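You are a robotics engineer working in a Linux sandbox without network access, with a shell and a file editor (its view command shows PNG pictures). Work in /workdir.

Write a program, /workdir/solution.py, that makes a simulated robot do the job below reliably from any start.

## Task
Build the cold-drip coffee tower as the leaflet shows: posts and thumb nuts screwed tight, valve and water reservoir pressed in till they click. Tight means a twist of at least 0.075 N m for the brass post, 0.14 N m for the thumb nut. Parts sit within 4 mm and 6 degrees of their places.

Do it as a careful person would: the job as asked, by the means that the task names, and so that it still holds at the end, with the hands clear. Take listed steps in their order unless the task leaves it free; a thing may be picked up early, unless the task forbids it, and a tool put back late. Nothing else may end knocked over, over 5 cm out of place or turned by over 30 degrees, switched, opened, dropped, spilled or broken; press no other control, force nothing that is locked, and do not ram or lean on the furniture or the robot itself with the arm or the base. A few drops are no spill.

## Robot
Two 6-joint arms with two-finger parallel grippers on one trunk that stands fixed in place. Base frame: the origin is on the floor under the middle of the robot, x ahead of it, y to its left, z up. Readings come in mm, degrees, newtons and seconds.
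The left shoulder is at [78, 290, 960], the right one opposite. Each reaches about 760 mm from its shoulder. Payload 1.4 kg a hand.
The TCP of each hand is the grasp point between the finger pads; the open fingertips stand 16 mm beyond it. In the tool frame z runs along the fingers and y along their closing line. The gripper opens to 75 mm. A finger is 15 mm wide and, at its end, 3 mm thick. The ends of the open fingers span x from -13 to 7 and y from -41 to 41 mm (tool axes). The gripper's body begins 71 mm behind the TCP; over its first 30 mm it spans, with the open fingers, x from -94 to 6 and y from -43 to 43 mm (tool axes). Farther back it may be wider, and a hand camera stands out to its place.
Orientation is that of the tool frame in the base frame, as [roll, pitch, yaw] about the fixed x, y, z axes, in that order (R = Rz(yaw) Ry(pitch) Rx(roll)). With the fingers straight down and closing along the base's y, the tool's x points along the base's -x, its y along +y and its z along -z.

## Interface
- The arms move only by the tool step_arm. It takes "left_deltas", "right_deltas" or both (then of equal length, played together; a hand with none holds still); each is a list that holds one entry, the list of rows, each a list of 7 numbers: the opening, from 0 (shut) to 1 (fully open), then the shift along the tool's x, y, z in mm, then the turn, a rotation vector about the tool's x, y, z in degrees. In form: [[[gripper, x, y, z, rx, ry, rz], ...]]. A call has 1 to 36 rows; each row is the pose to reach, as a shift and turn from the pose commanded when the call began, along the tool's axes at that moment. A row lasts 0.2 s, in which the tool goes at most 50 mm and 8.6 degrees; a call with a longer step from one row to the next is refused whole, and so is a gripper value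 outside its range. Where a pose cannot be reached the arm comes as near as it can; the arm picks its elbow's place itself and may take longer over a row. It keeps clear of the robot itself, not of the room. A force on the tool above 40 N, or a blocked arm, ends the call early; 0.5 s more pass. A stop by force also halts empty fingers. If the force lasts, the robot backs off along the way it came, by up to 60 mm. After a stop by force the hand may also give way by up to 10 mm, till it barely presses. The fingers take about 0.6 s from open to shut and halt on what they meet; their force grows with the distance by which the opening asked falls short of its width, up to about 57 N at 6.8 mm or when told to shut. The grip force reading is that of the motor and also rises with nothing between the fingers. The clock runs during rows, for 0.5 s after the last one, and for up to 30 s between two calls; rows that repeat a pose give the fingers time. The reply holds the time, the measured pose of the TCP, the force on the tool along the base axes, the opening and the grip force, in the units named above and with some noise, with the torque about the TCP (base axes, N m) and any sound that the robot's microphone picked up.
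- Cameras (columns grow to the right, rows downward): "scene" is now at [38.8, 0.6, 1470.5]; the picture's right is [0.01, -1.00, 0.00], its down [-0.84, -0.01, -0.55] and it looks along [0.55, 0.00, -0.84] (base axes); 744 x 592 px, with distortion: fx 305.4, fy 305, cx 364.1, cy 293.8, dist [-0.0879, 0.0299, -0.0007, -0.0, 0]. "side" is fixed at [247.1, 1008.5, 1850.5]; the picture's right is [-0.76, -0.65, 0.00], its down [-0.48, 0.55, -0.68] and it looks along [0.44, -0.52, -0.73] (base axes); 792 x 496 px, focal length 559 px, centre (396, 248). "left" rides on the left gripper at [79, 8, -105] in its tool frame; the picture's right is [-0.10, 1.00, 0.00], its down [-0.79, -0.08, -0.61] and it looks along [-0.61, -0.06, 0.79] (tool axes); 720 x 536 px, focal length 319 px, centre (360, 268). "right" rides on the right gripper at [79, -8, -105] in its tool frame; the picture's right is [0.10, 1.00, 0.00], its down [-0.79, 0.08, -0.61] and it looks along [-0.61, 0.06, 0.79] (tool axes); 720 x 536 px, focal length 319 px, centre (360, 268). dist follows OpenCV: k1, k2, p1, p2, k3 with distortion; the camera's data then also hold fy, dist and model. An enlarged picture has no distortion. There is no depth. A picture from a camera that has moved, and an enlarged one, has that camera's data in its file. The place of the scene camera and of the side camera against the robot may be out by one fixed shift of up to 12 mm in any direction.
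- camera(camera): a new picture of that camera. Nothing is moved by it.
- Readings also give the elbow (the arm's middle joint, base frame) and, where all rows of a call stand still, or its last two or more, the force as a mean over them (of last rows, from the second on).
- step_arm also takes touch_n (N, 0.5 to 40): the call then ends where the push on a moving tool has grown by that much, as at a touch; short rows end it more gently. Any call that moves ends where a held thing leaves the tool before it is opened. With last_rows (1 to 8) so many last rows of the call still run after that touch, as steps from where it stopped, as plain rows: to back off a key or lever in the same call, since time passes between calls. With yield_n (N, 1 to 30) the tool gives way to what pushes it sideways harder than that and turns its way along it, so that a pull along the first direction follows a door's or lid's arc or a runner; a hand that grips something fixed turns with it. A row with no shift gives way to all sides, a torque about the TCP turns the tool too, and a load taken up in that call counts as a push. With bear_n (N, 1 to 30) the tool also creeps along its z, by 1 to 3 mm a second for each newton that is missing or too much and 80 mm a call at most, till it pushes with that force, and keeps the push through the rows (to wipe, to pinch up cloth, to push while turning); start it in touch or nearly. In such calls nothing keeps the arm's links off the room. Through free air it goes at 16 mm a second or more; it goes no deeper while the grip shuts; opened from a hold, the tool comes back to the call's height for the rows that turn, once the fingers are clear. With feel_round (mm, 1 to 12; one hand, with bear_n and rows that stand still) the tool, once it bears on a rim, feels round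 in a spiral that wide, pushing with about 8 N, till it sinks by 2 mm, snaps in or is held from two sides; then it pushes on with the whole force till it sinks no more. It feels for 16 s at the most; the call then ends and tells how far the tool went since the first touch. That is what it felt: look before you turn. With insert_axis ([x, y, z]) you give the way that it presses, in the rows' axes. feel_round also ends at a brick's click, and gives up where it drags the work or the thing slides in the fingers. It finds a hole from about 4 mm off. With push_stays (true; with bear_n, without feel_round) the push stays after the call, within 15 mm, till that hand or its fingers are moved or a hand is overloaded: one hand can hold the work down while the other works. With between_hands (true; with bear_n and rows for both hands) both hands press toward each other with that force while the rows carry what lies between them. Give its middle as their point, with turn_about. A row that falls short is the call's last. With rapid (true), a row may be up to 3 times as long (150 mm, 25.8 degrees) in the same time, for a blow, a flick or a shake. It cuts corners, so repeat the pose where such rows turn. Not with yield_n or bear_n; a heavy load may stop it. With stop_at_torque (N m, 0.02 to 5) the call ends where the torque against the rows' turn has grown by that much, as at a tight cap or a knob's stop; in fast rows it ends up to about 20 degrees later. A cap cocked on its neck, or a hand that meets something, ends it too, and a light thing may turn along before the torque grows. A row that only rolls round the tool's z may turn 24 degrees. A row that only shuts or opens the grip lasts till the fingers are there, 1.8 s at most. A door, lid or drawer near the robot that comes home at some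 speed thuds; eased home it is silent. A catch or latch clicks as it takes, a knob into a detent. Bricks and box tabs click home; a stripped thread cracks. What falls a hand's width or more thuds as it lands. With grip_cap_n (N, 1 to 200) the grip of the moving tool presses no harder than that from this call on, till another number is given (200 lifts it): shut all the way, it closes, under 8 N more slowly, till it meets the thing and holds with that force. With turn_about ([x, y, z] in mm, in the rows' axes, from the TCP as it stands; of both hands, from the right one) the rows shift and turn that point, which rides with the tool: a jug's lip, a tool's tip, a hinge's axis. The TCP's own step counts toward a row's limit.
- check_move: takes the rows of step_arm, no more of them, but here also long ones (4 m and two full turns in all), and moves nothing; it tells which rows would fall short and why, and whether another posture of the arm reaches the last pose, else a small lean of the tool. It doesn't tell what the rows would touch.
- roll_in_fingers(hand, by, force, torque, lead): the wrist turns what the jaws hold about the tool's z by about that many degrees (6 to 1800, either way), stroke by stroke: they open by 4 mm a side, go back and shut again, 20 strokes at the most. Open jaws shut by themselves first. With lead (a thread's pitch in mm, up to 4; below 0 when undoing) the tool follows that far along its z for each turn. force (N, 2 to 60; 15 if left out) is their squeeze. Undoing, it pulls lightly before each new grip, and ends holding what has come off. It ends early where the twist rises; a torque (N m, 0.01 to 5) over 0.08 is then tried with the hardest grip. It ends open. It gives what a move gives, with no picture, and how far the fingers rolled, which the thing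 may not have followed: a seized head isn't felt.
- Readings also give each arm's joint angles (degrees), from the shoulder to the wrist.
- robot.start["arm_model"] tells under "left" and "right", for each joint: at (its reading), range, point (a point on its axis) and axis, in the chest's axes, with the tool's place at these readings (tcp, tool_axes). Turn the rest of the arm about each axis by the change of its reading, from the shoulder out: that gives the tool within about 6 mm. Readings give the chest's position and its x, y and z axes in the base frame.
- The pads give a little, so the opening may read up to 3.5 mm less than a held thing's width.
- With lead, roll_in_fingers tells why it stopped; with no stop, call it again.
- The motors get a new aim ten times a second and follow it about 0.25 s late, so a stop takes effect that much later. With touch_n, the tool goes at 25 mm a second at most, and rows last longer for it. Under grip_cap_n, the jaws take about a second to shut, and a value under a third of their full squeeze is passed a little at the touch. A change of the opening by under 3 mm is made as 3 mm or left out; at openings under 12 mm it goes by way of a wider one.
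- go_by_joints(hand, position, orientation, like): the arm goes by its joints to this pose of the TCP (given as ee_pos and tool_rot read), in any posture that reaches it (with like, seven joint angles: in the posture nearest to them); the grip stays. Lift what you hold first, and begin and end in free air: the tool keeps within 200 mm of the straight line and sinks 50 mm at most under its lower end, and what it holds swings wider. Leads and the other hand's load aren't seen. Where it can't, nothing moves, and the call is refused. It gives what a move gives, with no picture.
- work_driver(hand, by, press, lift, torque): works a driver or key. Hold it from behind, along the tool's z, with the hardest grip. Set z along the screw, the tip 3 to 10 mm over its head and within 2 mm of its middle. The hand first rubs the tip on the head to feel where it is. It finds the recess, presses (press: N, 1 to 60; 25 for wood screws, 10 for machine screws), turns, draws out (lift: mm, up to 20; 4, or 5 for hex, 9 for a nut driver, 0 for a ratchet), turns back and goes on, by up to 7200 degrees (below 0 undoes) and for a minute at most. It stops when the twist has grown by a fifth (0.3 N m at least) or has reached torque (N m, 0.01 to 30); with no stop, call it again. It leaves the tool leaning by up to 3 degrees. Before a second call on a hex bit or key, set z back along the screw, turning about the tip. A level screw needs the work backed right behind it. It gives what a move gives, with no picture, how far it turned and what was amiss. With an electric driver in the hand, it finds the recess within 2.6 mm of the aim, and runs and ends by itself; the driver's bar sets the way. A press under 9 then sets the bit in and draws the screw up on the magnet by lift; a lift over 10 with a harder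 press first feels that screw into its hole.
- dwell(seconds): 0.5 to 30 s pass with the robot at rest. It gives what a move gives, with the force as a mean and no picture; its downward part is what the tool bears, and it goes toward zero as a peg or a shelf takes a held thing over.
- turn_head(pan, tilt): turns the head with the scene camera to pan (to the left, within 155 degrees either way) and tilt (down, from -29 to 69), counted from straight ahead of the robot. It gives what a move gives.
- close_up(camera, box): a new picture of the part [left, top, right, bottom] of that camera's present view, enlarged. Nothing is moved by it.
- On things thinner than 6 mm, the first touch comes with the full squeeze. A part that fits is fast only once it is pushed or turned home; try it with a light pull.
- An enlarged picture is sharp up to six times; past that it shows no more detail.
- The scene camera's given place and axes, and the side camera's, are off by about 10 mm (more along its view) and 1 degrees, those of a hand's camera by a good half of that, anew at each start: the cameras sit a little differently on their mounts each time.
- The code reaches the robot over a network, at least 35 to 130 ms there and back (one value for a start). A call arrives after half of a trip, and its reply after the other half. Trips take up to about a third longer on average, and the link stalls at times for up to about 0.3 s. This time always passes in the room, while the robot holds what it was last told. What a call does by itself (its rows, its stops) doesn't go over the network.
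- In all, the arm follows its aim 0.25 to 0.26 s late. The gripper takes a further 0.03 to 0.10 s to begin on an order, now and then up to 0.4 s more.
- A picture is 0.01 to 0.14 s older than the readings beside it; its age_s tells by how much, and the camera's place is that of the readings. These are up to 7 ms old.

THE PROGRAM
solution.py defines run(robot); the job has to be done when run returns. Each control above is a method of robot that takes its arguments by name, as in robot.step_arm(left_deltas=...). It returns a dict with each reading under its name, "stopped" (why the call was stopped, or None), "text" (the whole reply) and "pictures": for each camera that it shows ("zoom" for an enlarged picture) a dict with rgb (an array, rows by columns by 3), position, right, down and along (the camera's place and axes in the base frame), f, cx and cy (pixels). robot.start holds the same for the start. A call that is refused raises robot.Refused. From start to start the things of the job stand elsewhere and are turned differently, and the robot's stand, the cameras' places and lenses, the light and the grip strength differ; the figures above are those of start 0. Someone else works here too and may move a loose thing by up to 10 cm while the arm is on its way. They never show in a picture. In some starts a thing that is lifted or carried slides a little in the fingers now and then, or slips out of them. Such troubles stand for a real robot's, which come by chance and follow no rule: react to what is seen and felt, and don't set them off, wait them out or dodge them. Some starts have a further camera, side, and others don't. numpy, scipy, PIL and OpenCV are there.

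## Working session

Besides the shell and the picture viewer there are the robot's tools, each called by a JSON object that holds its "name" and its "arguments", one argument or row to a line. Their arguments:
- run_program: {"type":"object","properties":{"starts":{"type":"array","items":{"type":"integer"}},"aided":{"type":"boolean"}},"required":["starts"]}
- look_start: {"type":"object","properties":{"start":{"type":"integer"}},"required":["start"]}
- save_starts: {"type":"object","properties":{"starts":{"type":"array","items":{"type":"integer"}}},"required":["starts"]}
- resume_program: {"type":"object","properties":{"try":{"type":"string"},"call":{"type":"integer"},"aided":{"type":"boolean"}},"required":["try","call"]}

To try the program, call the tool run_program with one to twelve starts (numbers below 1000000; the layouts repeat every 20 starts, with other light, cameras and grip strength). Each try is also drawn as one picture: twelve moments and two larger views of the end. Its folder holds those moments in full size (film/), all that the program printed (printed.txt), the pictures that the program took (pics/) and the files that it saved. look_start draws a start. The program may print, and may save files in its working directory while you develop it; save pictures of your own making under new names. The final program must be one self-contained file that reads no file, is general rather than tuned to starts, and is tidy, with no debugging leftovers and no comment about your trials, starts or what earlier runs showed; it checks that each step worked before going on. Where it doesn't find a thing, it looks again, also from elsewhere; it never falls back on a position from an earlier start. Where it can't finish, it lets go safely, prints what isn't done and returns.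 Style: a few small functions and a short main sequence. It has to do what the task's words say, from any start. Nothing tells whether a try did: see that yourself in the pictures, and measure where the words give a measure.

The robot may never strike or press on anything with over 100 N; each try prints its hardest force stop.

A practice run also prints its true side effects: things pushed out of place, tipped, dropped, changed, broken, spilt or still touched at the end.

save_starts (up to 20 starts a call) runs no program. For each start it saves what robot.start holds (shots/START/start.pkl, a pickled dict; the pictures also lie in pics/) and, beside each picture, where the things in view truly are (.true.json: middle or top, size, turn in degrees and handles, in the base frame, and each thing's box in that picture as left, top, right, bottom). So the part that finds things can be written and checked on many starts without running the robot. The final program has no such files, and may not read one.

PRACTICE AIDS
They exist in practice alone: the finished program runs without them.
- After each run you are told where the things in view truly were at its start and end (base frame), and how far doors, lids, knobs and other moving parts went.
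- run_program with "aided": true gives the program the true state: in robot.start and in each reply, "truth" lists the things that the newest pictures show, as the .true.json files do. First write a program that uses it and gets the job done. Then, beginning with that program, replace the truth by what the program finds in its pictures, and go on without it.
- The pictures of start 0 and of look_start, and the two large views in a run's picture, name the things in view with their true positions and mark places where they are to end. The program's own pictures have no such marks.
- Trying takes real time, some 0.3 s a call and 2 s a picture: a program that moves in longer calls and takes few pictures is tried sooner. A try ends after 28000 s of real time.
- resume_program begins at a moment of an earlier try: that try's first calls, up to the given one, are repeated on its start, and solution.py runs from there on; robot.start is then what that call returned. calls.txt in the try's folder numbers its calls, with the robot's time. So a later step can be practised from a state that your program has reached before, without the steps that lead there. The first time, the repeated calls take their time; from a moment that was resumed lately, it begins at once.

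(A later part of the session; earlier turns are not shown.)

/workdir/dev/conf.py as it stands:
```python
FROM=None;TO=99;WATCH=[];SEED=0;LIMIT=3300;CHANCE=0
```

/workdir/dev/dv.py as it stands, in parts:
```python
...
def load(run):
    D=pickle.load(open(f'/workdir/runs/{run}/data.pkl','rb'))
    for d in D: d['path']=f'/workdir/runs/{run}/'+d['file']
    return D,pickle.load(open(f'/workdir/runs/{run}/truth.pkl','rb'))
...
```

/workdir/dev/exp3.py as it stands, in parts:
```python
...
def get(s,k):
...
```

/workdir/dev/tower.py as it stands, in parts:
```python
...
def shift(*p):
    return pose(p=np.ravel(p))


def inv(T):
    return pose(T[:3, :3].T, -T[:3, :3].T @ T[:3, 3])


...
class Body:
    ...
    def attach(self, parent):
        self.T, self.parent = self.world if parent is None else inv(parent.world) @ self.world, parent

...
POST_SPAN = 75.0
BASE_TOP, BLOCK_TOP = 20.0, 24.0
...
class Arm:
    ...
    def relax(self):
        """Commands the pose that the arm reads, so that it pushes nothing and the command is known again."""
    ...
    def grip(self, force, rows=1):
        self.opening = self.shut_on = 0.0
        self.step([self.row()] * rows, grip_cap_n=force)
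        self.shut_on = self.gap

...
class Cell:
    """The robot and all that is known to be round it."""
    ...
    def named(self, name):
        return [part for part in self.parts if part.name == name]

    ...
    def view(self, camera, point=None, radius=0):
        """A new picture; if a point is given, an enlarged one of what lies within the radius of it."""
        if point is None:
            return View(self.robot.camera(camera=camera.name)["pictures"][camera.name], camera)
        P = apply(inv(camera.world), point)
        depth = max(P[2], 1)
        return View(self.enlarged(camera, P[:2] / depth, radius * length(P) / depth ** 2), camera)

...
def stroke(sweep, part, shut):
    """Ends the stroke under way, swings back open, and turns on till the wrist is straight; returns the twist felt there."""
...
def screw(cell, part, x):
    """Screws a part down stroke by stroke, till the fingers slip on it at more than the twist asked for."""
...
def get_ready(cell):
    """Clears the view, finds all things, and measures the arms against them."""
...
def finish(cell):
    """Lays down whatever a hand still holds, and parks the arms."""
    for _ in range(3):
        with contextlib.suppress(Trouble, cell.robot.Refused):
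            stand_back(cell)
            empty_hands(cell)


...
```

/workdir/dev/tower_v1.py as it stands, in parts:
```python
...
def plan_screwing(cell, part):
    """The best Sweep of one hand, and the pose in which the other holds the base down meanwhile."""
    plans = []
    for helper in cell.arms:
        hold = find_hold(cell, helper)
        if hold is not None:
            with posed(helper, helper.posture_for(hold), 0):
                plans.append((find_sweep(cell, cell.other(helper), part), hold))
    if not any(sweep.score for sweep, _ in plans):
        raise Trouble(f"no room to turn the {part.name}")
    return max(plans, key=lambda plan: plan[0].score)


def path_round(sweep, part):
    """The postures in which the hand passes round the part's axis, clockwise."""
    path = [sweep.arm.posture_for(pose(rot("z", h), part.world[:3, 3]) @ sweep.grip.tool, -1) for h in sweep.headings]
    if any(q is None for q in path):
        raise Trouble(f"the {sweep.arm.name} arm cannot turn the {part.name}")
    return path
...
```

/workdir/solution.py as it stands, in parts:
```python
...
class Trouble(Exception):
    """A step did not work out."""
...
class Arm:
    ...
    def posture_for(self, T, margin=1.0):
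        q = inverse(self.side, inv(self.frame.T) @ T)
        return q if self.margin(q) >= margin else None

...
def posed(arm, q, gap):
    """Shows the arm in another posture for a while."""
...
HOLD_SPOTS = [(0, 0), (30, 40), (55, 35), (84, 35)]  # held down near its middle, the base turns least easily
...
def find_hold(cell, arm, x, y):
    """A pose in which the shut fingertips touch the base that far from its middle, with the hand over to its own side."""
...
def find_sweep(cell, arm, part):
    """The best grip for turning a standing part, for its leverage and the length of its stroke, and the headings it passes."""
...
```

```bash
cd /workdir; cp dev/tower_v10.py solution.py; for s in 166 167; do grep -h "##" runs/046_start$s/moves.txt | uniq | cut -c1-150; echo; done
```

```text
48 ## STEP 0 post
54 ## post aside 336.5 height 4.1 turned 0.0
54 ## PLAN post 0.1s [('right', 5, 15.8, 71, 30)]
62 ## TROUBLE the post has slipped ['glide', 'follow', 'send', 'send', 'step', 'step']
74 ## post aside 336.6 height 4.2 turned 0.1
74 ## PLAN post 0.1s [('right', 5, 15.8, 71, 30)]
99 ## post aside 1.0 height 13.3 turned 0.3
103 ## post aside 0.0 height 4.5 turned 0.1
109 ## post aside 0.3 height 4.5 turned 0.1
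114 ## post aside 0.5 height 4.5 turned 0.1
115 ## STEP 1 post
124 ## post aside 249.3 height 4.4 turned 0.1
124 ## PLAN post 0.1s [('right', 4, 15.8, 71, 30)]
147 ## post aside 0.8 height 14.6 turned 0.3
151 ## post aside 0.3 height 4.6 turned 0.1
157 ## post aside 0.3 height 4.8 turned 0.2
162 ## post aside 0.3 height 4.8 turned 0.3
163 ## TROUBLE enough ['_run_code', '<module>', 'run', 'run', 'run', 'do_step']

49 ## STEP 0 post
55 ## post aside 384.2 height 4.1 turned 0.0
55 ## PLAN post 0.1s [('left', 5, 15.8, 71, 30)]
63 ## TROUBLE the post has slipped ['glide', 'follow', 'send', 'send', 'step', 'step']
76 ## post aside 382.8 height 5.1 turned 1.9
76 ## PLAN post 0.1s [('left', 5, 15.8, 71, 30)]
101 ## post aside 0.5 height 15.4 turned 0.2
105 ## post aside 6.1 height 11.3 turned 0.7
113 ## post aside 0.7 height 13.6 turned 0.3
117 ## post aside 0.1 height 4.2 turned 0.1
123 ## post aside 0.3 height 4.2 turned 0.2
128 ## post aside 0.3 height 4.2 turned 0.1
129 ## STEP 1 post
138 ## post aside 301.6 height 4.1 turned 0.2
138 ## PLAN post 0.1s [('right', 6, 15.8, 71, 30)]
147 ## TROUBLE the post has slipped ['glide', 'follow', 'send', 'send', 'step', 'step']
148 ## TROUBLE the post has slipped ['stand_back', 'check_hold', 'still_holds', 'grip', 'step', 'step']
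159 ## post aside 386.0 height 13.3 turned 97.5
159 ## PLAN post 5.3s [('right', 28, 15.8, 29, -60), ('left', 2, 15.8, 71, 30)]
167 ## TROUBLE the right hand did not get its grip ['do_step', 'mount', 'set_in', 'fetch', 'pick', 'grasp']
175 ## post aside 406.7 height -10.0 turned 91.1
175 ## PLAN post 4.5s None
175 ## TROUBLE the post had to be laid better first ['do_step', 'do_step', 'do_step', 'mount', 'set_in', 'fetch']
181 ## post aside 385.8 height 13.3 turned 97.5
181 ## PLAN post 5.7s [('right', 36, 15.8, 29, -60), ('left', 11, 11, 126, 38)]
189 ## TROUBLE the right hand did not get its grip ['do_step', 'mount', 'set_in', 'fetch', 'pick', 'grasp']
189 ## TROUBLE the post could not be mounted ['run', 'run', 'run', 'do_step', 'do_step', 'do_step']
```

```bash
cd /workdir; for d in runs/042_*; do echo $d $(stat -c %y $d/solution.py | cut -c12-19) $(stat -c %y $(ls $d/pics/*.png | sed -n 30p) | cut -c12-19) $(stat -c %y $d/printed.txt | cut -c12-19) $(wc -l < $d/calls.txt); done; grep -oh "step0@[0-9]* w[0-9]*\|step1@[0-9]* w[0-9]*" runs/03[59]_*/printed.txt | head -12 | tr '\n' ' '; uptime; df -h /workdir | tail -1; cp dev/tower.py dev/tower_v11.py; cp dev/tower.py solution.py; python3 -c "
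import solution; print('ok', solution.run)"; grep -n "open(\|pickle\|truth" solution.py; awk 'length>135' solution.py | wc -l
```

```text
runs/042_start150 03:33:25 00:00:00 04:43:52 1191
runs/042_start151 03:32:37 00:00:00 05:04:06 1162
runs/042_start152 03:32:35 00:00:00 04:36:28 1094
runs/042_start153 03:33:03 00:00:00 04:36:11 1039
runs/042_start154 03:33:02 00:00:00 04:43:16 1197
runs/042_start155 03:32:38 00:00:00 04:39:45 1126
runs/042_start156 03:33:00 00:00:00 04:37:27 1134
runs/042_start157 03:33:22 00:00:00 04:39:24 1075
runs/042_start158 03:32:58 00:00:00 04:37:43 1053
runs/042_start159 03:32:39 00:00:00 04:40:54 1155
step0@48 w416 step1@170 w739 step0@50 w404 step1@158 w692 step0@49 w423 step1@155 w702 step0@50 w407 step1@159 w705 step0@49 w378 step1@167 w673 step0@48 w418 step1@166 w746  09:08:54 up 10:37,  0 users,  load average: 0.27, 0.62, 0.62
/dev/vda        252G   17G   65G  20% /
ok <function run at 0x7fd19816b420>
826:        truest = tool_pose((420, 300 * self.side, 810), 0, 85)  # where the readings are nearest to the truth
0
```

{"name": "run_program", "arguments": {
  "starts": [181,183,185,187,189,191,193,195,197,199]
}}

```text
start 181: the program ran to its end; ended at 1854 s after 1078 calls; force stops 0; side effects: none; picture: runs/047_start181/film.png
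truly, at the start (base frame, mm): drip tower base middle [531.0, 13.0, 755.0], turned -94.0 degrees; wide-holed shelf middle [425.0, 24.0, 746.0], turned -93.0 degrees; narrow-holed shelf middle [312.0, 40.0, 746.0], turned -107.0 degrees; coffee flask middle [484.0, 310.0, 777.0], turned 1.0 degrees; amber brewing chamber middle [358.0, 214.0, 773.0], turned 158.0 degrees; steel filter middle [270.0, -121.0, 759.0], turned 68.0 degrees; drip spreader middle [548.0, 205.0, 749.0], turned 18.0 degrees; reservoir cover middle [345.0, 306.0, 754.0], turned -22.0 degrees; brass post middle [528.0, -246.0, 876.0], turned -96.0 degrees; thumb nut middle [455.0, -228.0, 776.0], turned -96.0 degrees; brass post middle [522.0, -311.0, 876.0], turned -96.0 degrees; thumb nut middle [448.0, -293.0, 776.0], turned -96.0 degrees; drip valve middle [342.0, -115.0, 756.0], turned -46.0 degrees; water reservoir middle [528.0, -155.0, 792.0], turned -96.0 degrees; parts block middle [496.0, -222.0, 757.0], turned -96.0 degrees; leaflet middle [747.0, 137.0, 873.0], turned -98.0 degrees
truly, at the end (base frame, mm): drip tower base middle [523.0, 14.0, 755.0], turned -95.0 degrees; wide-holed shelf middle [524.0, 14.0, 856.0], turned -95.0 degrees; narrow-holed shelf middle [524.0, 14.0, 971.0], turned -95.0 degrees; coffee flask middle [523.0, 13.0, 797.0], turned -80.0 degrees; amber brewing chamber middle [523.0, 14.0, 879.0], turned 147.0 degrees; steel filter middle [523.0, 14.0, 885.0], turned 103.0 degrees; drip spreader middle [523.0, 14.0, 915.0], turned -3.0 degrees; reservoir cover middle [523.0, 15.0, 1081.0], turned -53.0 degrees; brass post middle [530.0, 88.0, 872.0], turned -67.0 degrees; thumb nut middle [530.0, 88.0, 989.0], turned -75.0 degrees; brass post middle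 [516.0, -61.0, 872.0], turned -80.0 degrees; thumb nut middle [516.0, -61.0, 989.0], turned -121.0 degrees; drip valve middle [524.0, 14.0, 979.0], turned -147.0 degrees; water reservoir middle [524.0, 14.0, 1031.0], turned -106.0 degrees; menu stand middle [381.0, 611.0, 1006.0], turned -104.0 degrees
The post is screwed down, with a twist of 0.24 N m.
The post is screwed down, with a twist of 0.21 N m.
Trying the filter again: the left arm was stopped: stopped in row 6 (left hand): the held thing left the tool; the commanded pose is now the measured one.
Trying the narrow shelf again: the right arm was stopped: stopped in row 9 (right hand): the held thing left the tool; the commanded pose is now the measured one.
The nut is screwed down, with a twist of 0.47 N m.
The nut is screwed down, with a twist of 0.77 N m.
The tower is built.

start 183: the program ran to its end; ended at 1954 s after 1070 calls; force stops 0; side effects: none; picture: runs/047_start183/film.png
truly, at the start (base frame, mm): drip tower base middle [573.0, -63.0, 755.0], turned -120.0 degrees; wide-holed shelf middle [469.0, -2.0, 746.0], turned -120.0 degrees; narrow-holed shelf middle [403.0, 87.0, 746.0], turned 48.0 degrees; coffee flask middle [602.0, 84.0, 777.0], turned 151.0 degrees; amber brewing chamber middle [528.0, 119.0, 773.0], turned -124.0 degrees; steel filter middle [281.0, -91.0, 759.0], turned -95.0 degrees; drip spreader middle [460.0, 223.0, 749.0], turned 0.0 degrees; reservoir cover middle [708.0, 179.0, 754.0], turned -75.0 degrees; brass post middle [442.0, -284.0, 876.0], turned -120.0 degrees; thumb nut middle [382.0, -238.0, 776.0], turned -120.0 degrees; brass post middle [410.0, -340.0, 876.0], turned -120.0 degrees; thumb nut middle [350.0, -294.0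, 776.0], turned -120.0 degrees; drip valve middle [389.0, -115.0, 756.0], turned -156.0 degrees; water reservoir middle [414.0, 40.0, 771.0], turned 170.0 degrees; parts block middle [422.0, -249.0, 757.0], turned -120.0 degrees; leaflet middle [573.0, -424.0, 873.0], turned 60.0 degrees
truly, at the end (base frame, mm): drip tower base middle [573.0, -62.0, 755.0], turned -120.0 degrees; wide-holed shelf middle [573.0, -62.0, 856.0], turned -119.0 degrees; narrow-holed shelf middle [574.0, -62.0, 971.0], turned 60.0 degrees; coffee flask middle [573.0, -63.0, 797.0], turned 172.0 degrees; amber brewing chamber middle [572.0, -62.0, 879.0], turned -146.0 degrees; steel filter middle [571.0, -62.0, 885.0], turned -146.0 degrees; drip spreader middle [573.0, -63.0, 915.0], turned -32.0 degrees; reservoir cover middle [573.0, -61.0, 1081.0], turned 155.0 degrees; brass post middle [610.0, 3.0, 872.0], turned -85.0 degrees; thumb nut middle [610.0, 3.0, 989.0], turned -136.0 degrees; brass post middle [536.0, -127.0, 872.0], turned -85.0 degrees; thumb nut middle [536.0, -127.0, 989.0], turned -140.0 degrees; drip valve middle [574.0, -62.0, 979.0], turned 124.0 degrees; water reservoir middle [574.0, -62.0, 1031.0], turned 160.0 degrees
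The post is screwed down, with a twist of 0.22 N m.
The post is screwed down, with a twist of 0.13 N m.
Trying the spreader again: the left hand did not get its grip.
The nut is screwed down, with a twist of 0.39 N m.
The nut is screwed down, with a twist of 0.35 N m.
The tower is built.

start 185: the program ran to its end; ended at 2051 s after 1171 calls; force stops 0; side effects: none; picture: runs/047_start185/film.png
truly, at the start (base frame, mm): drip tower base middle [589.0, 80.0, 755.0], turned -85.0 degrees; wide-holed shelf middle [472.0, 92.0, 746.0], turned -91.0 degrees; narrow-holed shelf middle [339.0, -43.0, 746.0], turned 80.0 degrees; coffee flask middle [483.0, 392.0, 777.0], turned 88.0 degrees; amber brewing chamber middle [393.0, 361.0, 773.0], turned 83.0 degrees; steel filter middle [445.0, -35.0, 759.0], turned -92.0 degrees; drip spreader middle [521.0, 273.0, 749.0], turned 178.0 degrees; reservoir cover middle [448.0, 234.0, 754.0], turned 179.0 degrees; brass post middle [584.0, -168.0, 876.0], turned -91.0 degrees; thumb nut middle [510.0, -156.0, 776.0], turned -91.0 degrees; brass post middle [583.0, -233.0, 876.0], turned -91.0 degrees; thumb nut middle [508.0, -221.0, 776.0], turned -91.0 degrees; drip valve middle [645.0, -85.0, 756.0], turned 55.0 degrees; water reservoir middle [346.0, 165.0, 769.0], turned 142.0 degrees; leaflet middle [775.0, 211.0, 873.0], turned -94.0 degrees; parts block middle [550.0, -147.0, 757.0], turned -91.0 degrees
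truly, at the end (base frame, mm): drip tower base middle [586.0, 80.0, 755.0], turned -86.0 degrees; wide-holed shelf middle [586.0, 80.0, 856.0], turned -86.0 degrees; narrow-holed shelf middle [586.0, 81.0, 971.0], turned 94.0 degrees; coffee flask middle [587.0, 79.0, 797.0], turned -23.0 degrees; amber brewing chamber middle [586.0, 80.0, 879.0], turned 55.0 degrees; steel filter middle [586.0, 81.0, 885.0], turned -72.0 degrees; drip spreader middle [586.0, 80.0, 915.0], turned 159.0 degrees; reservoir cover middle [585.0, 81.0, 1081.0], turned 50.0 degrees; brass post middle [581.0, 155.0, 872.0], turned -62.0 degrees; thumb nut middle [581.0, 155.0, 989.0], turned -83.0 degrees; brass post middle [592.0, 5.0, 872.0], turned -73.0 degrees; thumb nut middle [592.0, 6.0, 989.0], turned -84.0 degrees; drip valve middle [586.0, 81.0, 979.0], turned 174.0 degrees; water reservoir middle [586.0, 81.0, 1031.0], turned 172.0 degrees; menu stand middle [386.0, 664.0, 1006.0], turned -99.0 degrees
The post is screwed down, with a twist of 0.23 N m.
The post is screwed down, with a twist of 0.23 N m.
The nut is screwed down, with a twist of 0.45 N m.
The nut is screwed down, with a twist of 0.25 N m.
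Trying the valve again: the valve had to be laid better first.
The tower is built.

start 187: the program ran to its end; ended at 1849 s after 1110 calls; force stops 0; side effects: none; picture: runs/047_start187/film.png
truly, at the start (base frame, mm): drip tower base middle [562.0, 250.0, 755.0], turned -80.0 degrees; wide-holed shelf middle [442.0, 248.0, 746.0], turned -81.0 degrees; narrow-holed shelf middle [342.0, 159.0, 746.0], turned -84.0 degrees; coffee flask middle [424.0, 461.0, 777.0], turned 89.0 degrees; amber brewing chamber middle [539.0, 411.0, 773.0], turned -128.0 degrees; steel filter middle [393.0, 3.0, 759.0], turned 11.0 degrees; drip spreader middle [296.0, 314.0, 749.0], turned 162.0 degrees; reservoir cover middle [308.0, 417.0, 754.0], turned 97.0 degrees; brass post middle [665.0, -41.0, 876.0], turned -73.0 degrees; thumb nut middle [591.0, -53.0, 776.0], turned -73.0 degrees; brass post middle [684.0, -103.0, 876.0], turned -73.0 degrees; thumb nut middle [609.0, -116.0, 776.0], turned -73.0 degrees; drip valve middle [501.0, 19.0, 756.0], turned -12.0 degrees; water reservoir middle [629.0, 42.0, 792.0], turned -73.0 degrees; menu stand middle [233.0, 722.0, 1006.0], turned -85.0 degrees; leaflet middle [717.0, 393.0, 873.0], turned -77.0 degrees
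truly, at the end (base frame, mm): drip tower base middle [562.0, 250.0, 755.0], turned -80.0 degrees; wide-holed shelf middle [563.0, 251.0, 856.0], turned 100.0 degrees; narrow-holed shelf middle [562.0, 251.0, 971.0], turned -80.0 degrees; coffee flask middle [563.0, 250.0, 797.0], turned 49.0 degrees; amber brewing chamber middle [562.0, 252.0, 879.0], turned -137.0 degrees; steel filter middle [562.0, 253.0, 885.0], turned 42.0 degrees; drip spreader middle [563.0, 252.0, 915.0], turned 82.0 degrees; reservoir cover middle [562.0, 250.0, 1081.0], turned 18.0 degrees; brass post middle [549.0, 324.0, 872.0], turned -42.0 degrees; thumb nut middle [549.0, 324.0, 989.0], turned -58.0 degrees; brass post middle [575.0, 177.0, 872.0], turned -40.0 degrees; thumb nut middle [575.0, 177.0, 989.0], turned -72.0 degrees; drip valve middle [562.0, 251.0, 979.0], turned 159.0 degrees; water reservoir middle [562.0, 251.0, 1031.0], turned -54.0 degrees; menu stand middle [233.0, 722.0, 1006.0], turned -85.0 degrees
The post is screwed down, with a twist of 0.33 N m.
The post is screwed down, with a twist of 0.29 N m.
The nut is screwed down, with a twist of 0.31 N m.
Trying the nut again: the nut is stuck.
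The nut is screwed down, with a twist of 0.37 N m.
The tower is built.

start 189: the program ran to its end; ended at 1707 s after 858 calls; force stops 0; side effects: dt spreader on the floor; picture: runs/047_start189/film.png
truly, at the start (base frame, mm): drip tower base middle [619.0, -89.0, 755.0], turned -93.0 degrees; wide-holed shelf middle [504.0, -72.0, 746.0], turned -89.0 degrees; narrow-holed shelf middle [417.0, -65.0, 746.0], turned -94.0 degrees; coffee flask middle [441.0, 114.0, 777.0], turned -158.0 degrees; amber brewing chamber middle [531.0, 219.0, 773.0], turned 77.0 degrees; steel filter middle [473.0, -241.0, 759.0], turned -154.0 degrees; drip spreader middle [667.0, 90.0, 749.0], turned -176.0 degrees; reservoir cover middle [544.0, 109.0, 754.0], turned 130.0 degrees; brass post middle [630.0, -344.0, 876.0], turned -87.0 degrees; thumb nut middle [555.0, -338.0, 776.0], turned -87.0 degrees; brass post middle [634.0, -409.0, 876.0], turned -87.0 degrees; thumb nut middle [558.0, -403.0, 776.0], turned -87.0 degrees; drip valve middle [550.0, -253.0, 766.0], turned -87.0 degrees; water reservoir middle [346.0, -238.0, 769.0], turned -105.0 degrees; menu stand middle [426.0, 499.0, 1006.0], turned -99.0 degrees
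truly, at the end (base frame, mm): drip tower base middle [618.0, -89.0, 755.0], turned -94.0 degrees; wide-holed shelf middle [618.0, -89.0, 856.0], turned -94.0 degrees; narrow-holed shelf middle [417.0, -65.0, 746.0], turned -94.0 degrees; coffee flask middle [619.0, -90.0, 797.0], turned 166.0 degrees; amber brewing chamber middle [618.0, -90.0, 879.0], turned 44.0 degrees; steel filter middle [619.0, -91.0, 885.0], turned -153.0 degrees; drip spreader middle [160.0, 207.0, 9.0], turned 2.0 degrees; reservoir cover middle [544.0, 109.0, 754.0], turned 130.0 degrees; brass post middle [623.0, -14.0, 872.0], turned -57.0 degrees; thumb nut middle [555.0, -338.0, 776.0], turned -87.0 degrees; brass post middle [613.0, -164.0, 872.0], turned -68.0 degrees; thumb nut middle [558.0, -403.0, 776.0], turned -87.0 degrees; drip valve middle [550.0, -253.0, 766.0], turned -87.0 degrees; water reservoir middle [346.0, -238.0, 769.0], turned -105.0 degrees; menu stand middle [426.0, 499.0, 1006.0], turned -99.0 degrees
truly, parts that move: till key seven slides from 0 (shut) to 4 (open) mm: -0 at the start, -0 to -0 on the way, -0 at the end; till espresso key slides from 0 (shut) to 4 (open) mm: -0 at the start, -0 to -0 on the way, -0 at the end
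The post is screwed down, with a twist of 0.26 N m.
The post is screwed down, with a twist of 0.23 N m.
Trying the spreader again: the spreader had to be laid better first.
Trying the spreader again: the right arm was stopped: stopped in row 10 (right hand): the held thing left the tool; the commanded pose is now the measured one.
Trying the spreader again: the spreader is nowhere to be seen.
Trying the spreader again: the spreader is not where it was expected.
Trying the spreader again: the spreader had to be laid better first.
Trying the spreader again: the spreader had to be laid better first.
Trying the spreader again: no room for the left arm.
Trying the spreader again: no room for the left arm.
Trying the spreader again: no room for the left arm.
Trying the spreader again: the spreader had to be laid better first.
Trying the spreader again: the spreader has been moved.
Trying the spreader again: no room for the left arm.
Trying the spreader again: the left hand did not get its grip.
Trying the spreader again: the spreader has been moved.
Stopping, as the spreader could not be mounted. Not done: spreader, narrow shelf, nut, nut, valve, reservoir, cover.

start 191: the program ran to its end; ended at 1826 s after 1048 calls; force stops 0; side effects: none; picture: runs/047_start191/film.png
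truly, at the start (base frame, mm): drip tower base middle [562.0, 277.0, 755.0], turned -78.0 degrees; wide-holed shelf middle [445.0, 252.0, 746.0], turned -78.0 degrees; narrow-holed shelf middle [347.0, 231.0, 746.0], turned -78.0 degrees; coffee flask middle [315.0, 383.0, 777.0], turned -19.0 degrees; amber brewing chamber middle [262.0, 473.0, 773.0], turned 76.0 degrees; steel filter middle [449.0, 124.0, 759.0], turned 98.0 degrees; drip spreader middle [500.0, 525.0, 749.0], turned -107.0 degrees; reservoir cover middle [552.0, 449.0, 754.0], turned 11.0 degrees; brass post middle [614.0, 26.0, 876.0], turned -78.0 degrees; thumb nut middle [539.0, 20.0, 776.0], turned -78.0 degrees; brass post middle [627.0, -38.0, 876.0], turned -78.0 degrees; thumb nut middle [552.0, -44.0, 776.0], turned -78.0 degrees; drip valve middle [348.0, 82.0, 756.0], turned -147.0 degrees; water reservoir middle [238.0, 291.0, 770.0], turned 171.0 degrees; parts block middle [575.0, 38.0, 757.0], turned -78.0 degrees; menu stand middle [228.0, 789.0, 1006.0], turned -86.0 degrees
truly, at the end (base frame, mm): drip tower base middle [565.0, 277.0, 755.0], turned -76.0 degrees; wide-holed shelf middle [566.0, 277.0, 856.0], turned -76.0 degrees; narrow-holed shelf middle [565.0, 278.0, 971.0], turned -76.0 degrees; coffee flask middle [567.0, 278.0, 797.0], turned 12.0 degrees; amber brewing chamber middle [566.0, 278.0, 879.0], turned -23.0 degrees; steel filter middle [566.0, 278.0, 885.0], turned 117.0 degrees; drip spreader middle [567.0, 278.0, 915.0], turned -137.0 degrees; reservoir cover middle [565.0, 277.0, 1081.0], turned -9.0 degrees; brass post middle [547.0, 350.0, 872.0], turned -47.0 degrees; thumb nut middle [547.0, 350.0, 989.0], turned -63.0 degrees; brass post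 middle [583.0, 204.0, 872.0], turned -58.0 degrees; thumb nut middle [583.0, 204.0, 989.0], turned -59.0 degrees; drip valve middle [565.0, 278.0, 979.0], turned 169.0 degrees; water reservoir middle [565.0, 278.0, 1031.0], turned -80.0 degrees; menu stand middle [228.0, 789.0, 1006.0], turned -86.0 degrees
The post is screwed down, with a twist of 0.25 N m.
The post is screwed down, with a twist of 0.14 N m.
The nut is screwed down, with a twist of 0.40 N m.
The nut is screwed down, with a twist of 0.29 N m.
The tower is built.

start 193: the program ran to its end; ended at 1900 s after 1066 calls; force stops 0; side effects: none; picture: runs/047_start193/film.png
truly, at the start (base frame, mm): drip tower base middle [662.0, -70.0, 755.0], turned -94.0 degrees; wide-holed shelf middle [549.0, -66.0, 746.0], turned -94.0 degrees; narrow-holed shelf middle [436.0, -28.0, 746.0], turned 83.0 degrees; coffee flask middle [494.0, 214.0, 777.0], turned 16.0 degrees; amber brewing chamber middle [542.0, 93.0, 773.0], turned -98.0 degrees; steel filter middle [441.0, -201.0, 759.0], turned 112.0 degrees; drip spreader middle [450.0, 109.0, 749.0], turned 80.0 degrees; reservoir cover middle [589.0, 177.0, 754.0], turned -71.0 degrees; brass post middle [604.0, -310.0, 876.0], turned -89.0 degrees; thumb nut middle [529.0, -301.0, 776.0], turned -89.0 degrees; brass post middle [605.0, -375.0, 876.0], turned -89.0 degrees; thumb nut middle [530.0, -366.0, 776.0], turned -89.0 degrees; drip valve middle [366.0, -211.0, 756.0], turned -77.0 degrees; water reservoir middle [593.0, -220.0, 792.0], turned -89.0 degrees; parts block middle [569.0, -290.0, 757.0], turned -89.0 degrees; menu stand middle [468.0, 520.0, 1006.0], turned -102.0 degrees
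truly, at the end (base frame, mm): drip tower base middle [661.0, -70.0, 755.0], turned -94.0 degrees; wide-holed shelf middle [661.0, -69.0, 856.0], turned -94.0 degrees; narrow-holed shelf middle [661.0, -69.0, 971.0], turned 86.0 degrees; coffee flask middle [662.0, -70.0, 797.0], turned -13.0 degrees; amber brewing chamber middle [662.0, -69.0, 879.0], turned -119.0 degrees; steel filter middle [661.0, -69.0, 885.0], turned 122.0 degrees; drip spreader middle [662.0, -69.0, 915.0], turned 80.0 degrees; reservoir cover middle [660.0, -69.0, 1081.0], turned -130.0 degrees; brass post middle [666.0, 5.0, 872.0], turned -59.0 degrees; thumb nut middle [666.0, 5.0, 989.0], turned -117.0 degrees; brass post middle [656.0, -145.0, 872.0], turned -70.0 degrees; thumb nut middle [656.0, -145.0, 989.0], turned -96.0 degrees; drip valve middle [661.0, -69.0, 979.0], turned -155.0 degrees; water reservoir middle [661.0, -69.0, 1031.0], turned -80.0 degrees; menu stand middle [468.0, 520.0, 1006.0], turned -102.0 degrees
truly, parts that move: till key seven slides from 0 (shut) to 4 (open) mm: -0 at the start, -0 to -0 on the way, -0 at the end
The post is screwed down, with a twist of 0.22 N m.
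The post is screwed down as far as it goes.
The nut is screwed down, with a twist of 0.29 N m.
The nut is screwed down, with a twist of 0.53 N m.
The tower is built.

start 195: the program ran to its end; ended at 2249 s after 1261 calls; force stops 0; side effects: none; picture: runs/047_start195/film.png
truly, at the start (base frame, mm): drip tower base middle [653.0, 47.0, 755.0], turned -83.0 degrees; wide-holed shelf middle [513.0, 19.0, 746.0], turned -85.0 degrees; narrow-holed shelf middle [419.0, -1.0, 746.0], turned -90.0 degrees; coffee flask middle [389.0, 164.0, 777.0], turned 62.0 degrees; amber brewing chamber middle [368.0, 270.0, 773.0], turned 158.0 degrees; steel filter middle [418.0, -173.0, 759.0], turned -152.0 degrees; drip spreader middle [533.0, 193.0, 749.0], turned 93.0 degrees; reservoir cover middle [468.0, 284.0, 754.0], turned 165.0 degrees; brass post middle [689.0, -250.0, 876.0], turned -81.0 degrees; thumb nut middle [614.0, -251.0, 776.0], turned -81.0 degrees; brass post middle [699.0, -314.0, 876.0], turned -81.0 degrees; thumb nut middle [623.0, -315.0, 776.0], turned -81.0 degrees; drip valve middle [524.0, -108.0, 756.0], turned 35.0 degrees; water reservoir middle [462.0, 59.0, 768.0], turned -169.0 degrees; menu stand middle [395.0, 579.0, 1006.0], turned -94.0 degrees
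truly, at the end (base frame, mm): drip tower base middle [651.0, 46.0, 755.0], turned -85.0 degrees; wide-holed shelf middle [651.0, 46.0, 856.0], turned -85.0 degrees; narrow-holed shelf middle [652.0, 46.0, 971.0], turned -85.0 degrees; coffee flask middle [652.0, 46.0, 797.0], turned 71.0 degrees; amber brewing chamber middle [651.0, 46.0, 879.0], turned 139.0 degrees; steel filter middle [650.0, 46.0, 885.0], turned -131.0 degrees; drip spreader middle [650.0, 47.0, 915.0], turned 31.0 degrees; reservoir cover middle [652.0, 46.0, 1081.0], turned 115.0 degrees; brass post middle [645.0, 121.0, 872.0], turned -53.0 degrees; thumb nut middle [645.0, 121.0, 989.0], turned -88.0 degrees; brass post middle [658.0, -29.0, 872.0], turned -63.0 degrees; thumb nut middle [658.0, -29.0, 989.0], turned -85.0 degrees; drip valve middle [652.0, 46.0, 979.0], turned 106.0 degrees; water reservoir middle [652.0, 46.0, 1031.0], turned -171.0 degrees; menu stand middle [395.0, 579.0, 1006.0], turned -94.0 degrees
truly, parts that move: till key seven slides from 0 (shut) to 4 (open) mm: -0 at the start, -0 to -0 on the way, -0 at the end
The post is screwed down, with a twist of 0.25 N m.
The post is screwed down, with a twist of 0.15 N m.
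Trying the wide shelf again: the right arm was stopped: stopped in row 6 (right hand): the held thing left the tool; the commanded pose is now the measured one.
Trying the nut again: the nut had to be laid better first.
The nut is screwed down, with a twist of 0.30 N m.
The nut is screwed down, with a twist of 0.33 N m.
Trying the valve again: the valve had to be laid better first.
Trying the valve again: the right arm was stopped: stopped in row 5 (right hand): the held thing left the tool; the commanded pose is now the measured one.
The tower is built.

start 197: the program ran to its end; ended at 1881 s after 1075 calls; force stops 0; side effects: none; picture: runs/047_start197/film.png
truly, at the start (base frame, mm): drip tower base middle [566.0, -63.0, 755.0], turned -89.0 degrees; wide-holed shelf middle [436.0, -68.0, 746.0], turned -105.0 degrees; narrow-holed shelf middle [321.0, -43.0, 746.0], turned -100.0 degrees; coffee flask middle [330.0, 135.0, 777.0], turned 80.0 degrees; amber brewing chamber middle [333.0, 222.0, 773.0], turned -168.0 degrees; steel filter middle [397.0, -199.0, 759.0], turned 178.0 degrees; drip spreader middle [532.0, 141.0, 749.0], turned -20.0 degrees; reservoir cover middle [441.0, 130.0, 754.0], turned -113.0 degrees; brass post middle [543.0, -319.0, 876.0], turned -92.0 degrees; thumb nut middle [468.0, -306.0, 776.0], turned -92.0 degrees; brass post middle [540.0, -384.0, 876.0], turned -92.0 degrees; thumb nut middle [465.0, -371.0, 776.0], turned -92.0 degrees; drip valve middle [595.0, -225.0, 756.0], turned -97.0 degrees; water reservoir middle [311.0, -244.0, 769.0], turned -176.0 degrees; parts block middle [509.0, -298.0, 757.0], turned -92.0 degrees; menu stand middle [361.0, 517.0, 1006.0], turned -100.0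 degrees
truly, at the end (base frame, mm): drip tower base middle [565.0, -63.0, 755.0], turned -89.0 degrees; wide-holed shelf middle [565.0, -62.0, 856.0], turned -89.0 degrees; narrow-holed shelf middle [565.0, -63.0, 971.0], turned -89.0 degrees; coffee flask middle [565.0, -61.0, 797.0], turned 37.0 degrees; amber brewing chamber middle [565.0, -63.0, 879.0], turned 157.0 degrees; steel filter middle [565.0, -64.0, 885.0], turned -170.0 degrees; drip spreader middle [565.0, -64.0, 915.0], turned -29.0 degrees; reservoir cover middle [566.0, -62.0, 1081.0], turned -142.0 degrees; brass post middle [564.0, 12.0, 872.0], turned -65.0 degrees; thumb nut middle [564.0, 12.0, 989.0], turned -95.0 degrees; brass post middle [566.0, -138.0, 872.0], turned -62.0 degrees; thumb nut middle [566.0, -137.0, 989.0], turned -80.0 degrees; drip valve middle [565.0, -63.0, 979.0], turned -98.0 degrees; water reservoir middle [565.0, -63.0, 1031.0], turned -159.0 degrees; menu stand middle [361.0, 517.0, 1006.0], turned -100.0 degrees
truly, parts that move: till key seven slides from 0 (shut) to 4 (open) mm: -0 at the start, -0 to -0 on the way, -0 at the end
The post is screwed down, with a twist of 0.35 N m.
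Trying the post again: the post has slipped.
The post is screwed down, with a twist of 0.13 N m.
The nut is screwed down, with a twist of 0.49 N m.
The nut is screwed down, with a twist of 0.30 N m.
Trying the valve again: the valve had to be laid better first.
The tower is built.

start 199: the program ran to its end; ended at 2104 s after 1254 calls; force stops 0; side effects: none; picture: runs/047_start199/film.png
truly, at the start (base frame, mm): drip tower base middle [596.0, 32.0, 755.0], turned -99.0 degrees; wide-holed shelf middle [492.0, 54.0, 746.0], turned -103.0 degrees; narrow-holed shelf middle [364.0, 97.0, 746.0], turned -106.0 degrees; coffee flask middle [414.0, 284.0, 777.0], turned 38.0 degrees; amber brewing chamber middle [429.0, 409.0, 773.0], turned 58.0 degrees; steel filter middle [344.0, -96.0, 759.0], turned 33.0 degrees; drip spreader middle [582.0, 249.0, 749.0], turned -124.0 degrees; reservoir cover middle [659.0, 176.0, 754.0], turned -42.0 degrees; brass post middle [562.0, -228.0, 876.0], turned -101.0 degrees; thumb nut middle [491.0, -204.0, 776.0], turned -101.0 degrees; brass post middle [549.0, -292.0, 876.0], turned -101.0 degrees; thumb nut middle [478.0, -267.0, 776.0], turned -101.0 degrees; drip valve middle [422.0, -125.0, 756.0], turned 75.0 degrees; water reservoir middle [410.0, 38.0, 768.0], turned -51.0 degrees; parts block middle [532.0, -202.0, 757.0], turned -101.0 degrees
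truly, at the end (base frame, mm): drip tower base middle [595.0, 32.0, 755.0], turned -98.0 degrees; wide-holed shelf middle [595.0, 31.0, 856.0], turned -98.0 degrees; narrow-holed shelf middle [596.0, 32.0, 971.0], turned -98.0 degrees; coffee flask middle [596.0, 31.0, 797.0], turned 19.0 degrees; amber brewing chamber middle [595.0, 33.0, 879.0], turned -22.0 degrees; steel filter middle [594.0, 33.0, 885.0], turned 60.0 degrees; drip spreader middle [595.0, 33.0, 915.0], turned -154.0 degrees; reservoir cover middle [595.0, 32.0, 1081.0], turned -42.0 degrees; brass post middle [605.0, 106.0, 872.0], turned -69.0 degrees; thumb nut middle [605.0, 106.0, 989.0], turned -88.0 degrees; brass post middle [585.0, -42.0, 872.0], turned -72.0 degrees; thumb nut middle [585.0, -42.0, 989.0], turned -94.0 degrees; drip valve middle [596.0, 32.0, 979.0], turned -133.0 degrees; water reservoir middle [596.0, 32.0, 1031.0], turned -114.0 degrees
The post is screwed down, with a twist of 0.30 N m.
The post is screwed down, with a twist of 0.17 N m.
The nut is screwed down, with a twist of 0.28 N m.
Trying the nut again: the fingers have come off the nut.
Trying the nut again: the right arm was stopped: stopped in row 5 (right hand): the held thing left the tool; the commanded pose is now the measured one.
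The nut is screwed down, with a twist of 0.32 N m.
The tower is built.
```

```bash
cd /workdir; python3 - <<'EOF'
L=[l.split() for l in open('runs/047_start193/calls.txt')]
k=0
for i,l in enumerate(L[:420]):
    k=k+1 if l[-1]=='close_up' else 0
    if k==4: print(L[i-4],end=' ')
EOF
cat > dev/exp12.py <<'EOF'
"""practice only: measures whether the posts of an earlier try turn any farther"""
from exp3 import *
def yaws(cell):
    cell.view(cell.head);return [(NAME[t['name']],t['centre'],t['yaw']) for t in cell.robot.truth if NAME.get(t['name']) in('post','base')]
def tighten(cell,sweep,part):
    tw=[round(tower.stroke(sweep,part,0),2) for _ in range(4)];print(sweep.arm.name,'grip',sweep.grip.width,'twists',tw);return tw[-1]
tower.tighten=tighten
@guarded
def run(robot):
    S=pickle.load(open('/workdir/shots/193/start.pkl','rb'))
    r=robot.dwell(seconds=.5);P={c:robot.camera(camera=c)['pictures'][c] for c in('scene','left','right')}
    robot.start={**S,**r,'pictures':P}
    cell=Cell(robot)
    for a in cell.arms: a.relax()
    get_ready(cell)
    for x in(-POST_SPAN,POST_SPAN):
        p=min(cell.named('post'),key=lambda p:abs((inv(cell.base.world)@p.world)[0,3]-x));p.attach(cell.base);p.T=shift(x,0,BASE_TOP)
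    print('\nbefore',yaws(cell))
    try: tower.screw(cell,p,x)
    except Trouble as e: print(e)
    tower.finish(cell);print('after',yaws(cell))
EOF
```

```text
['2', '7.0', 's', 'step_arm'] ['50', '88.5', 's', 'step_arm'] ['203', '387.2', 's', 'step_arm'] ['323', '678.8', 's', 'step_arm'] ['374', '748.7', 's', 'step_arm'] 
```

{"name": "save_starts", "arguments": {
  "starts": [193]
}}

```text
shots/193: start.pkl, pics/000_scene.true.json, pics/000_right.true.json, pics/000_left.true.json, pics/000_side.true.json
```

View /workdir/runs/047_start189/film.png

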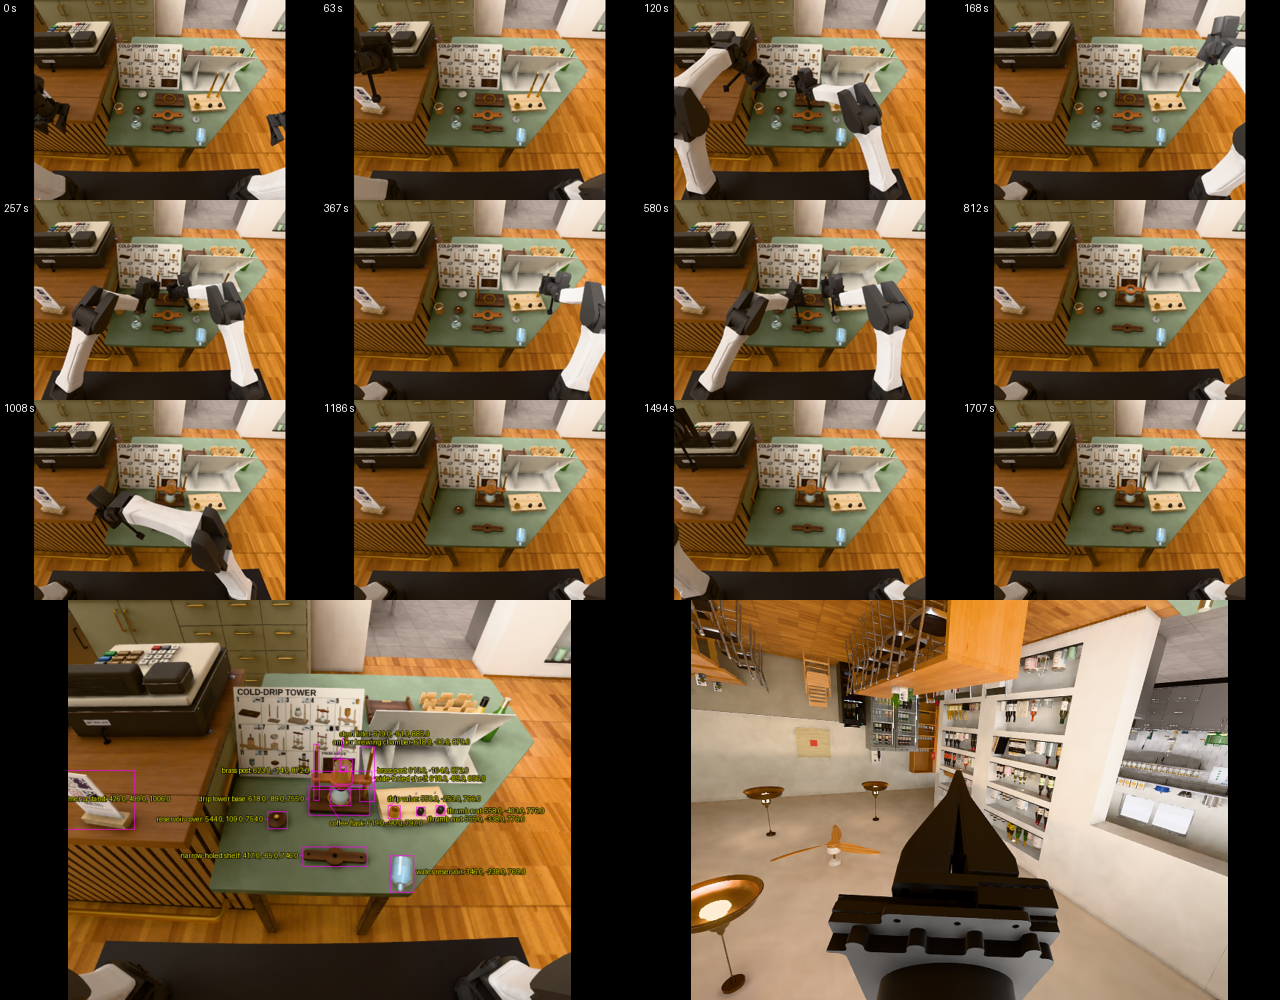

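View /workdir/runs/047_start193/film.png

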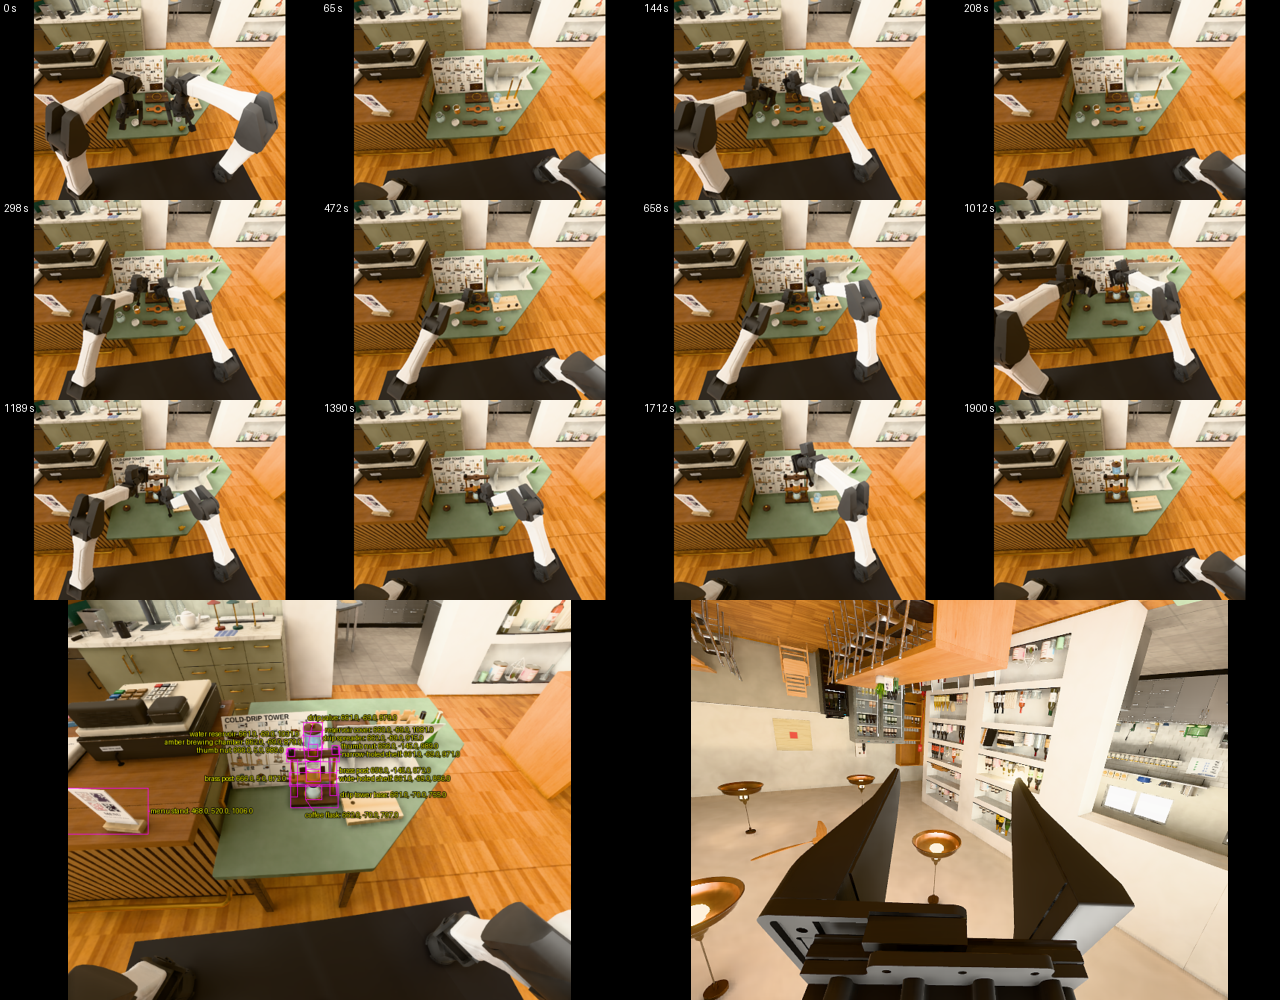

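```bash
cd /workdir; python3 - <<'EOF'
s=open('dev/exp12.py').read()
s=s[:s.index("    try: tower.screw")]+'''    for helper in cell.arms:
        def plan(cell,part):
            plans=[]
            for hx,hy in HOLD_SPOTS:
                hold=find_hold(cell,helper,hx,hy)
                if hold is not None:
                    with posed(helper,helper.posture_for(hold),0): sweep=find_sweep(cell,helper.partner,part)
                    plans+=[(sweep.score-.6*hx,sweep,hold)] if sweep.score else []
            if not plans: raise Trouble('no room')
            return max(plans,key=first)[1:]
        tower.plan_screwing=plan
        try: tower.screw(cell,p,x)
        except Trouble as e: print(e)
        tower.finish(cell);print('after',yaws(cell))
'''
open('dev/exp12.py','w').write(s)
EOF
cmp solution.py dev/tower_v11.py && printf "import sys\nsys.path.insert(0,'/workdir/dev')\nfrom exp12 import run\n" > solution.py; cd dev; python3 -c "import exp12"
```

```text
(no output)
```

{"name": "resume_program", "arguments": {
  "try": "047_start193",
  "call": 323,
  "aided": true
}}

```text
start 193: the program ran to its end; ended at 767 s after 58 calls; force stops 0; side effects: none; picture: runs/049_start193/film.png
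truly, at the start (base frame, mm): drip tower base middle [662.0, -70.0, 755.0], turned -94.0 degrees; wide-holed shelf middle [549.0, -66.0, 746.0], turned -94.0 degrees; narrow-holed shelf middle [436.0, -28.0, 746.0], turned 83.0 degrees; coffee flask middle [494.0, 214.0, 777.0], turned 16.0 degrees; amber brewing chamber middle [542.0, 93.0, 773.0], turned -98.0 degrees; steel filter middle [441.0, -201.0, 759.0], turned 112.0 degrees; drip spreader middle [450.0, 109.0, 749.0], turned 80.0 degrees; reservoir cover middle [589.0, 177.0, 754.0], turned -71.0 degrees; brass post middle [604.0, -310.0, 876.0], turned -89.0 degrees; thumb nut middle [529.0, -301.0, 776.0], turned -89.0 degrees; brass post middle [605.0, -375.0, 876.0], turned -89.0 degrees; thumb nut middle [530.0, -366.0, 776.0], turned -89.0 degrees; drip valve middle [366.0, -211.0, 756.0], turned -77.0 degrees; water reservoir middle [593.0, -220.0, 792.0], turned -89.0 degrees; parts block middle [569.0, -290.0, 757.0], turned -89.0 degrees; menu stand middle [468.0, 520.0, 1006.0], turned -102.0 degrees
truly, at the end (base frame, mm): drip tower base middle [661.0, -70.0, 755.0], turned -94.0 degrees; wide-holed shelf middle [549.0, -66.0, 746.0], turned -94.0 degrees; narrow-holed shelf middle [436.0, -28.0, 746.0], turned 83.0 degrees; coffee flask middle [494.0, 214.0, 777.0], turned 16.0 degrees; amber brewing chamber middle [542.0, 93.0, 773.0], turned -98.0 degrees; steel filter middle [441.0, -201.0, 759.0], turned 112.0 degrees; drip spreader middle [450.0, 109.0, 749.0], turned 80.0 degrees; reservoir cover middle [589.0, 177.0, 754.0], turned -71.0 degrees; brass post middle [666.0, 5.0, 872.0], turned -60.0 degrees; thumb nut middle [529.0, -301.0, 776.0], turned -89.0 degrees; brass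 post middle [656.0, -145.0, 872.0], turned -70.0 degrees; thumb nut middle [530.0, -366.0, 776.0], turned -89.0 degrees; drip valve middle [366.0, -211.0, 756.0], turned -77.0 degrees; water reservoir middle [593.0, -220.0, 792.0], turned -89.0 degrees; menu stand middle [468.0, 520.0, 1006.0], turned -102.0 degrees
base 0.23; block 0.38; base 0.2; block 0.61; wide shelf 0.78; narrow shelf 0.76; post 0.68; post 0; flask 0.63; chamber 0.72; filter 0.77; spreader 0.81; nut 0.71; nut 0.69; valve 0.86; reservoir 0.7; cover 0.84; 
before [('base', [661.0, -70.0, 755.0], -94.0), ('post', [666.0, 5.0, 872.0], -60.0), ('post', [656.0, -145.0, 872.0], -70.0)]
no room
after [('base', [661.0, -70.0, 755.0], -94.0), ('post', [666.0, 5.0, 872.0], -60.0), ('post', [656.0, -145.0, 872.0], -70.0)]
no room
after [('base', [661.0, -70.0, 755.0], -94.0), ('post', [666.0, 5.0, 872.0], -60.0), ('post', [656.0, -145.0, 872.0], -70.0)]
```

```bash
cd /workdir; cp dev/tower_v11.py solution.py; cmp solution.py runs/047_start193/solution.py && echo "solution.py = the program of run 047"
```

```text
solution.py = the program of run 047
```

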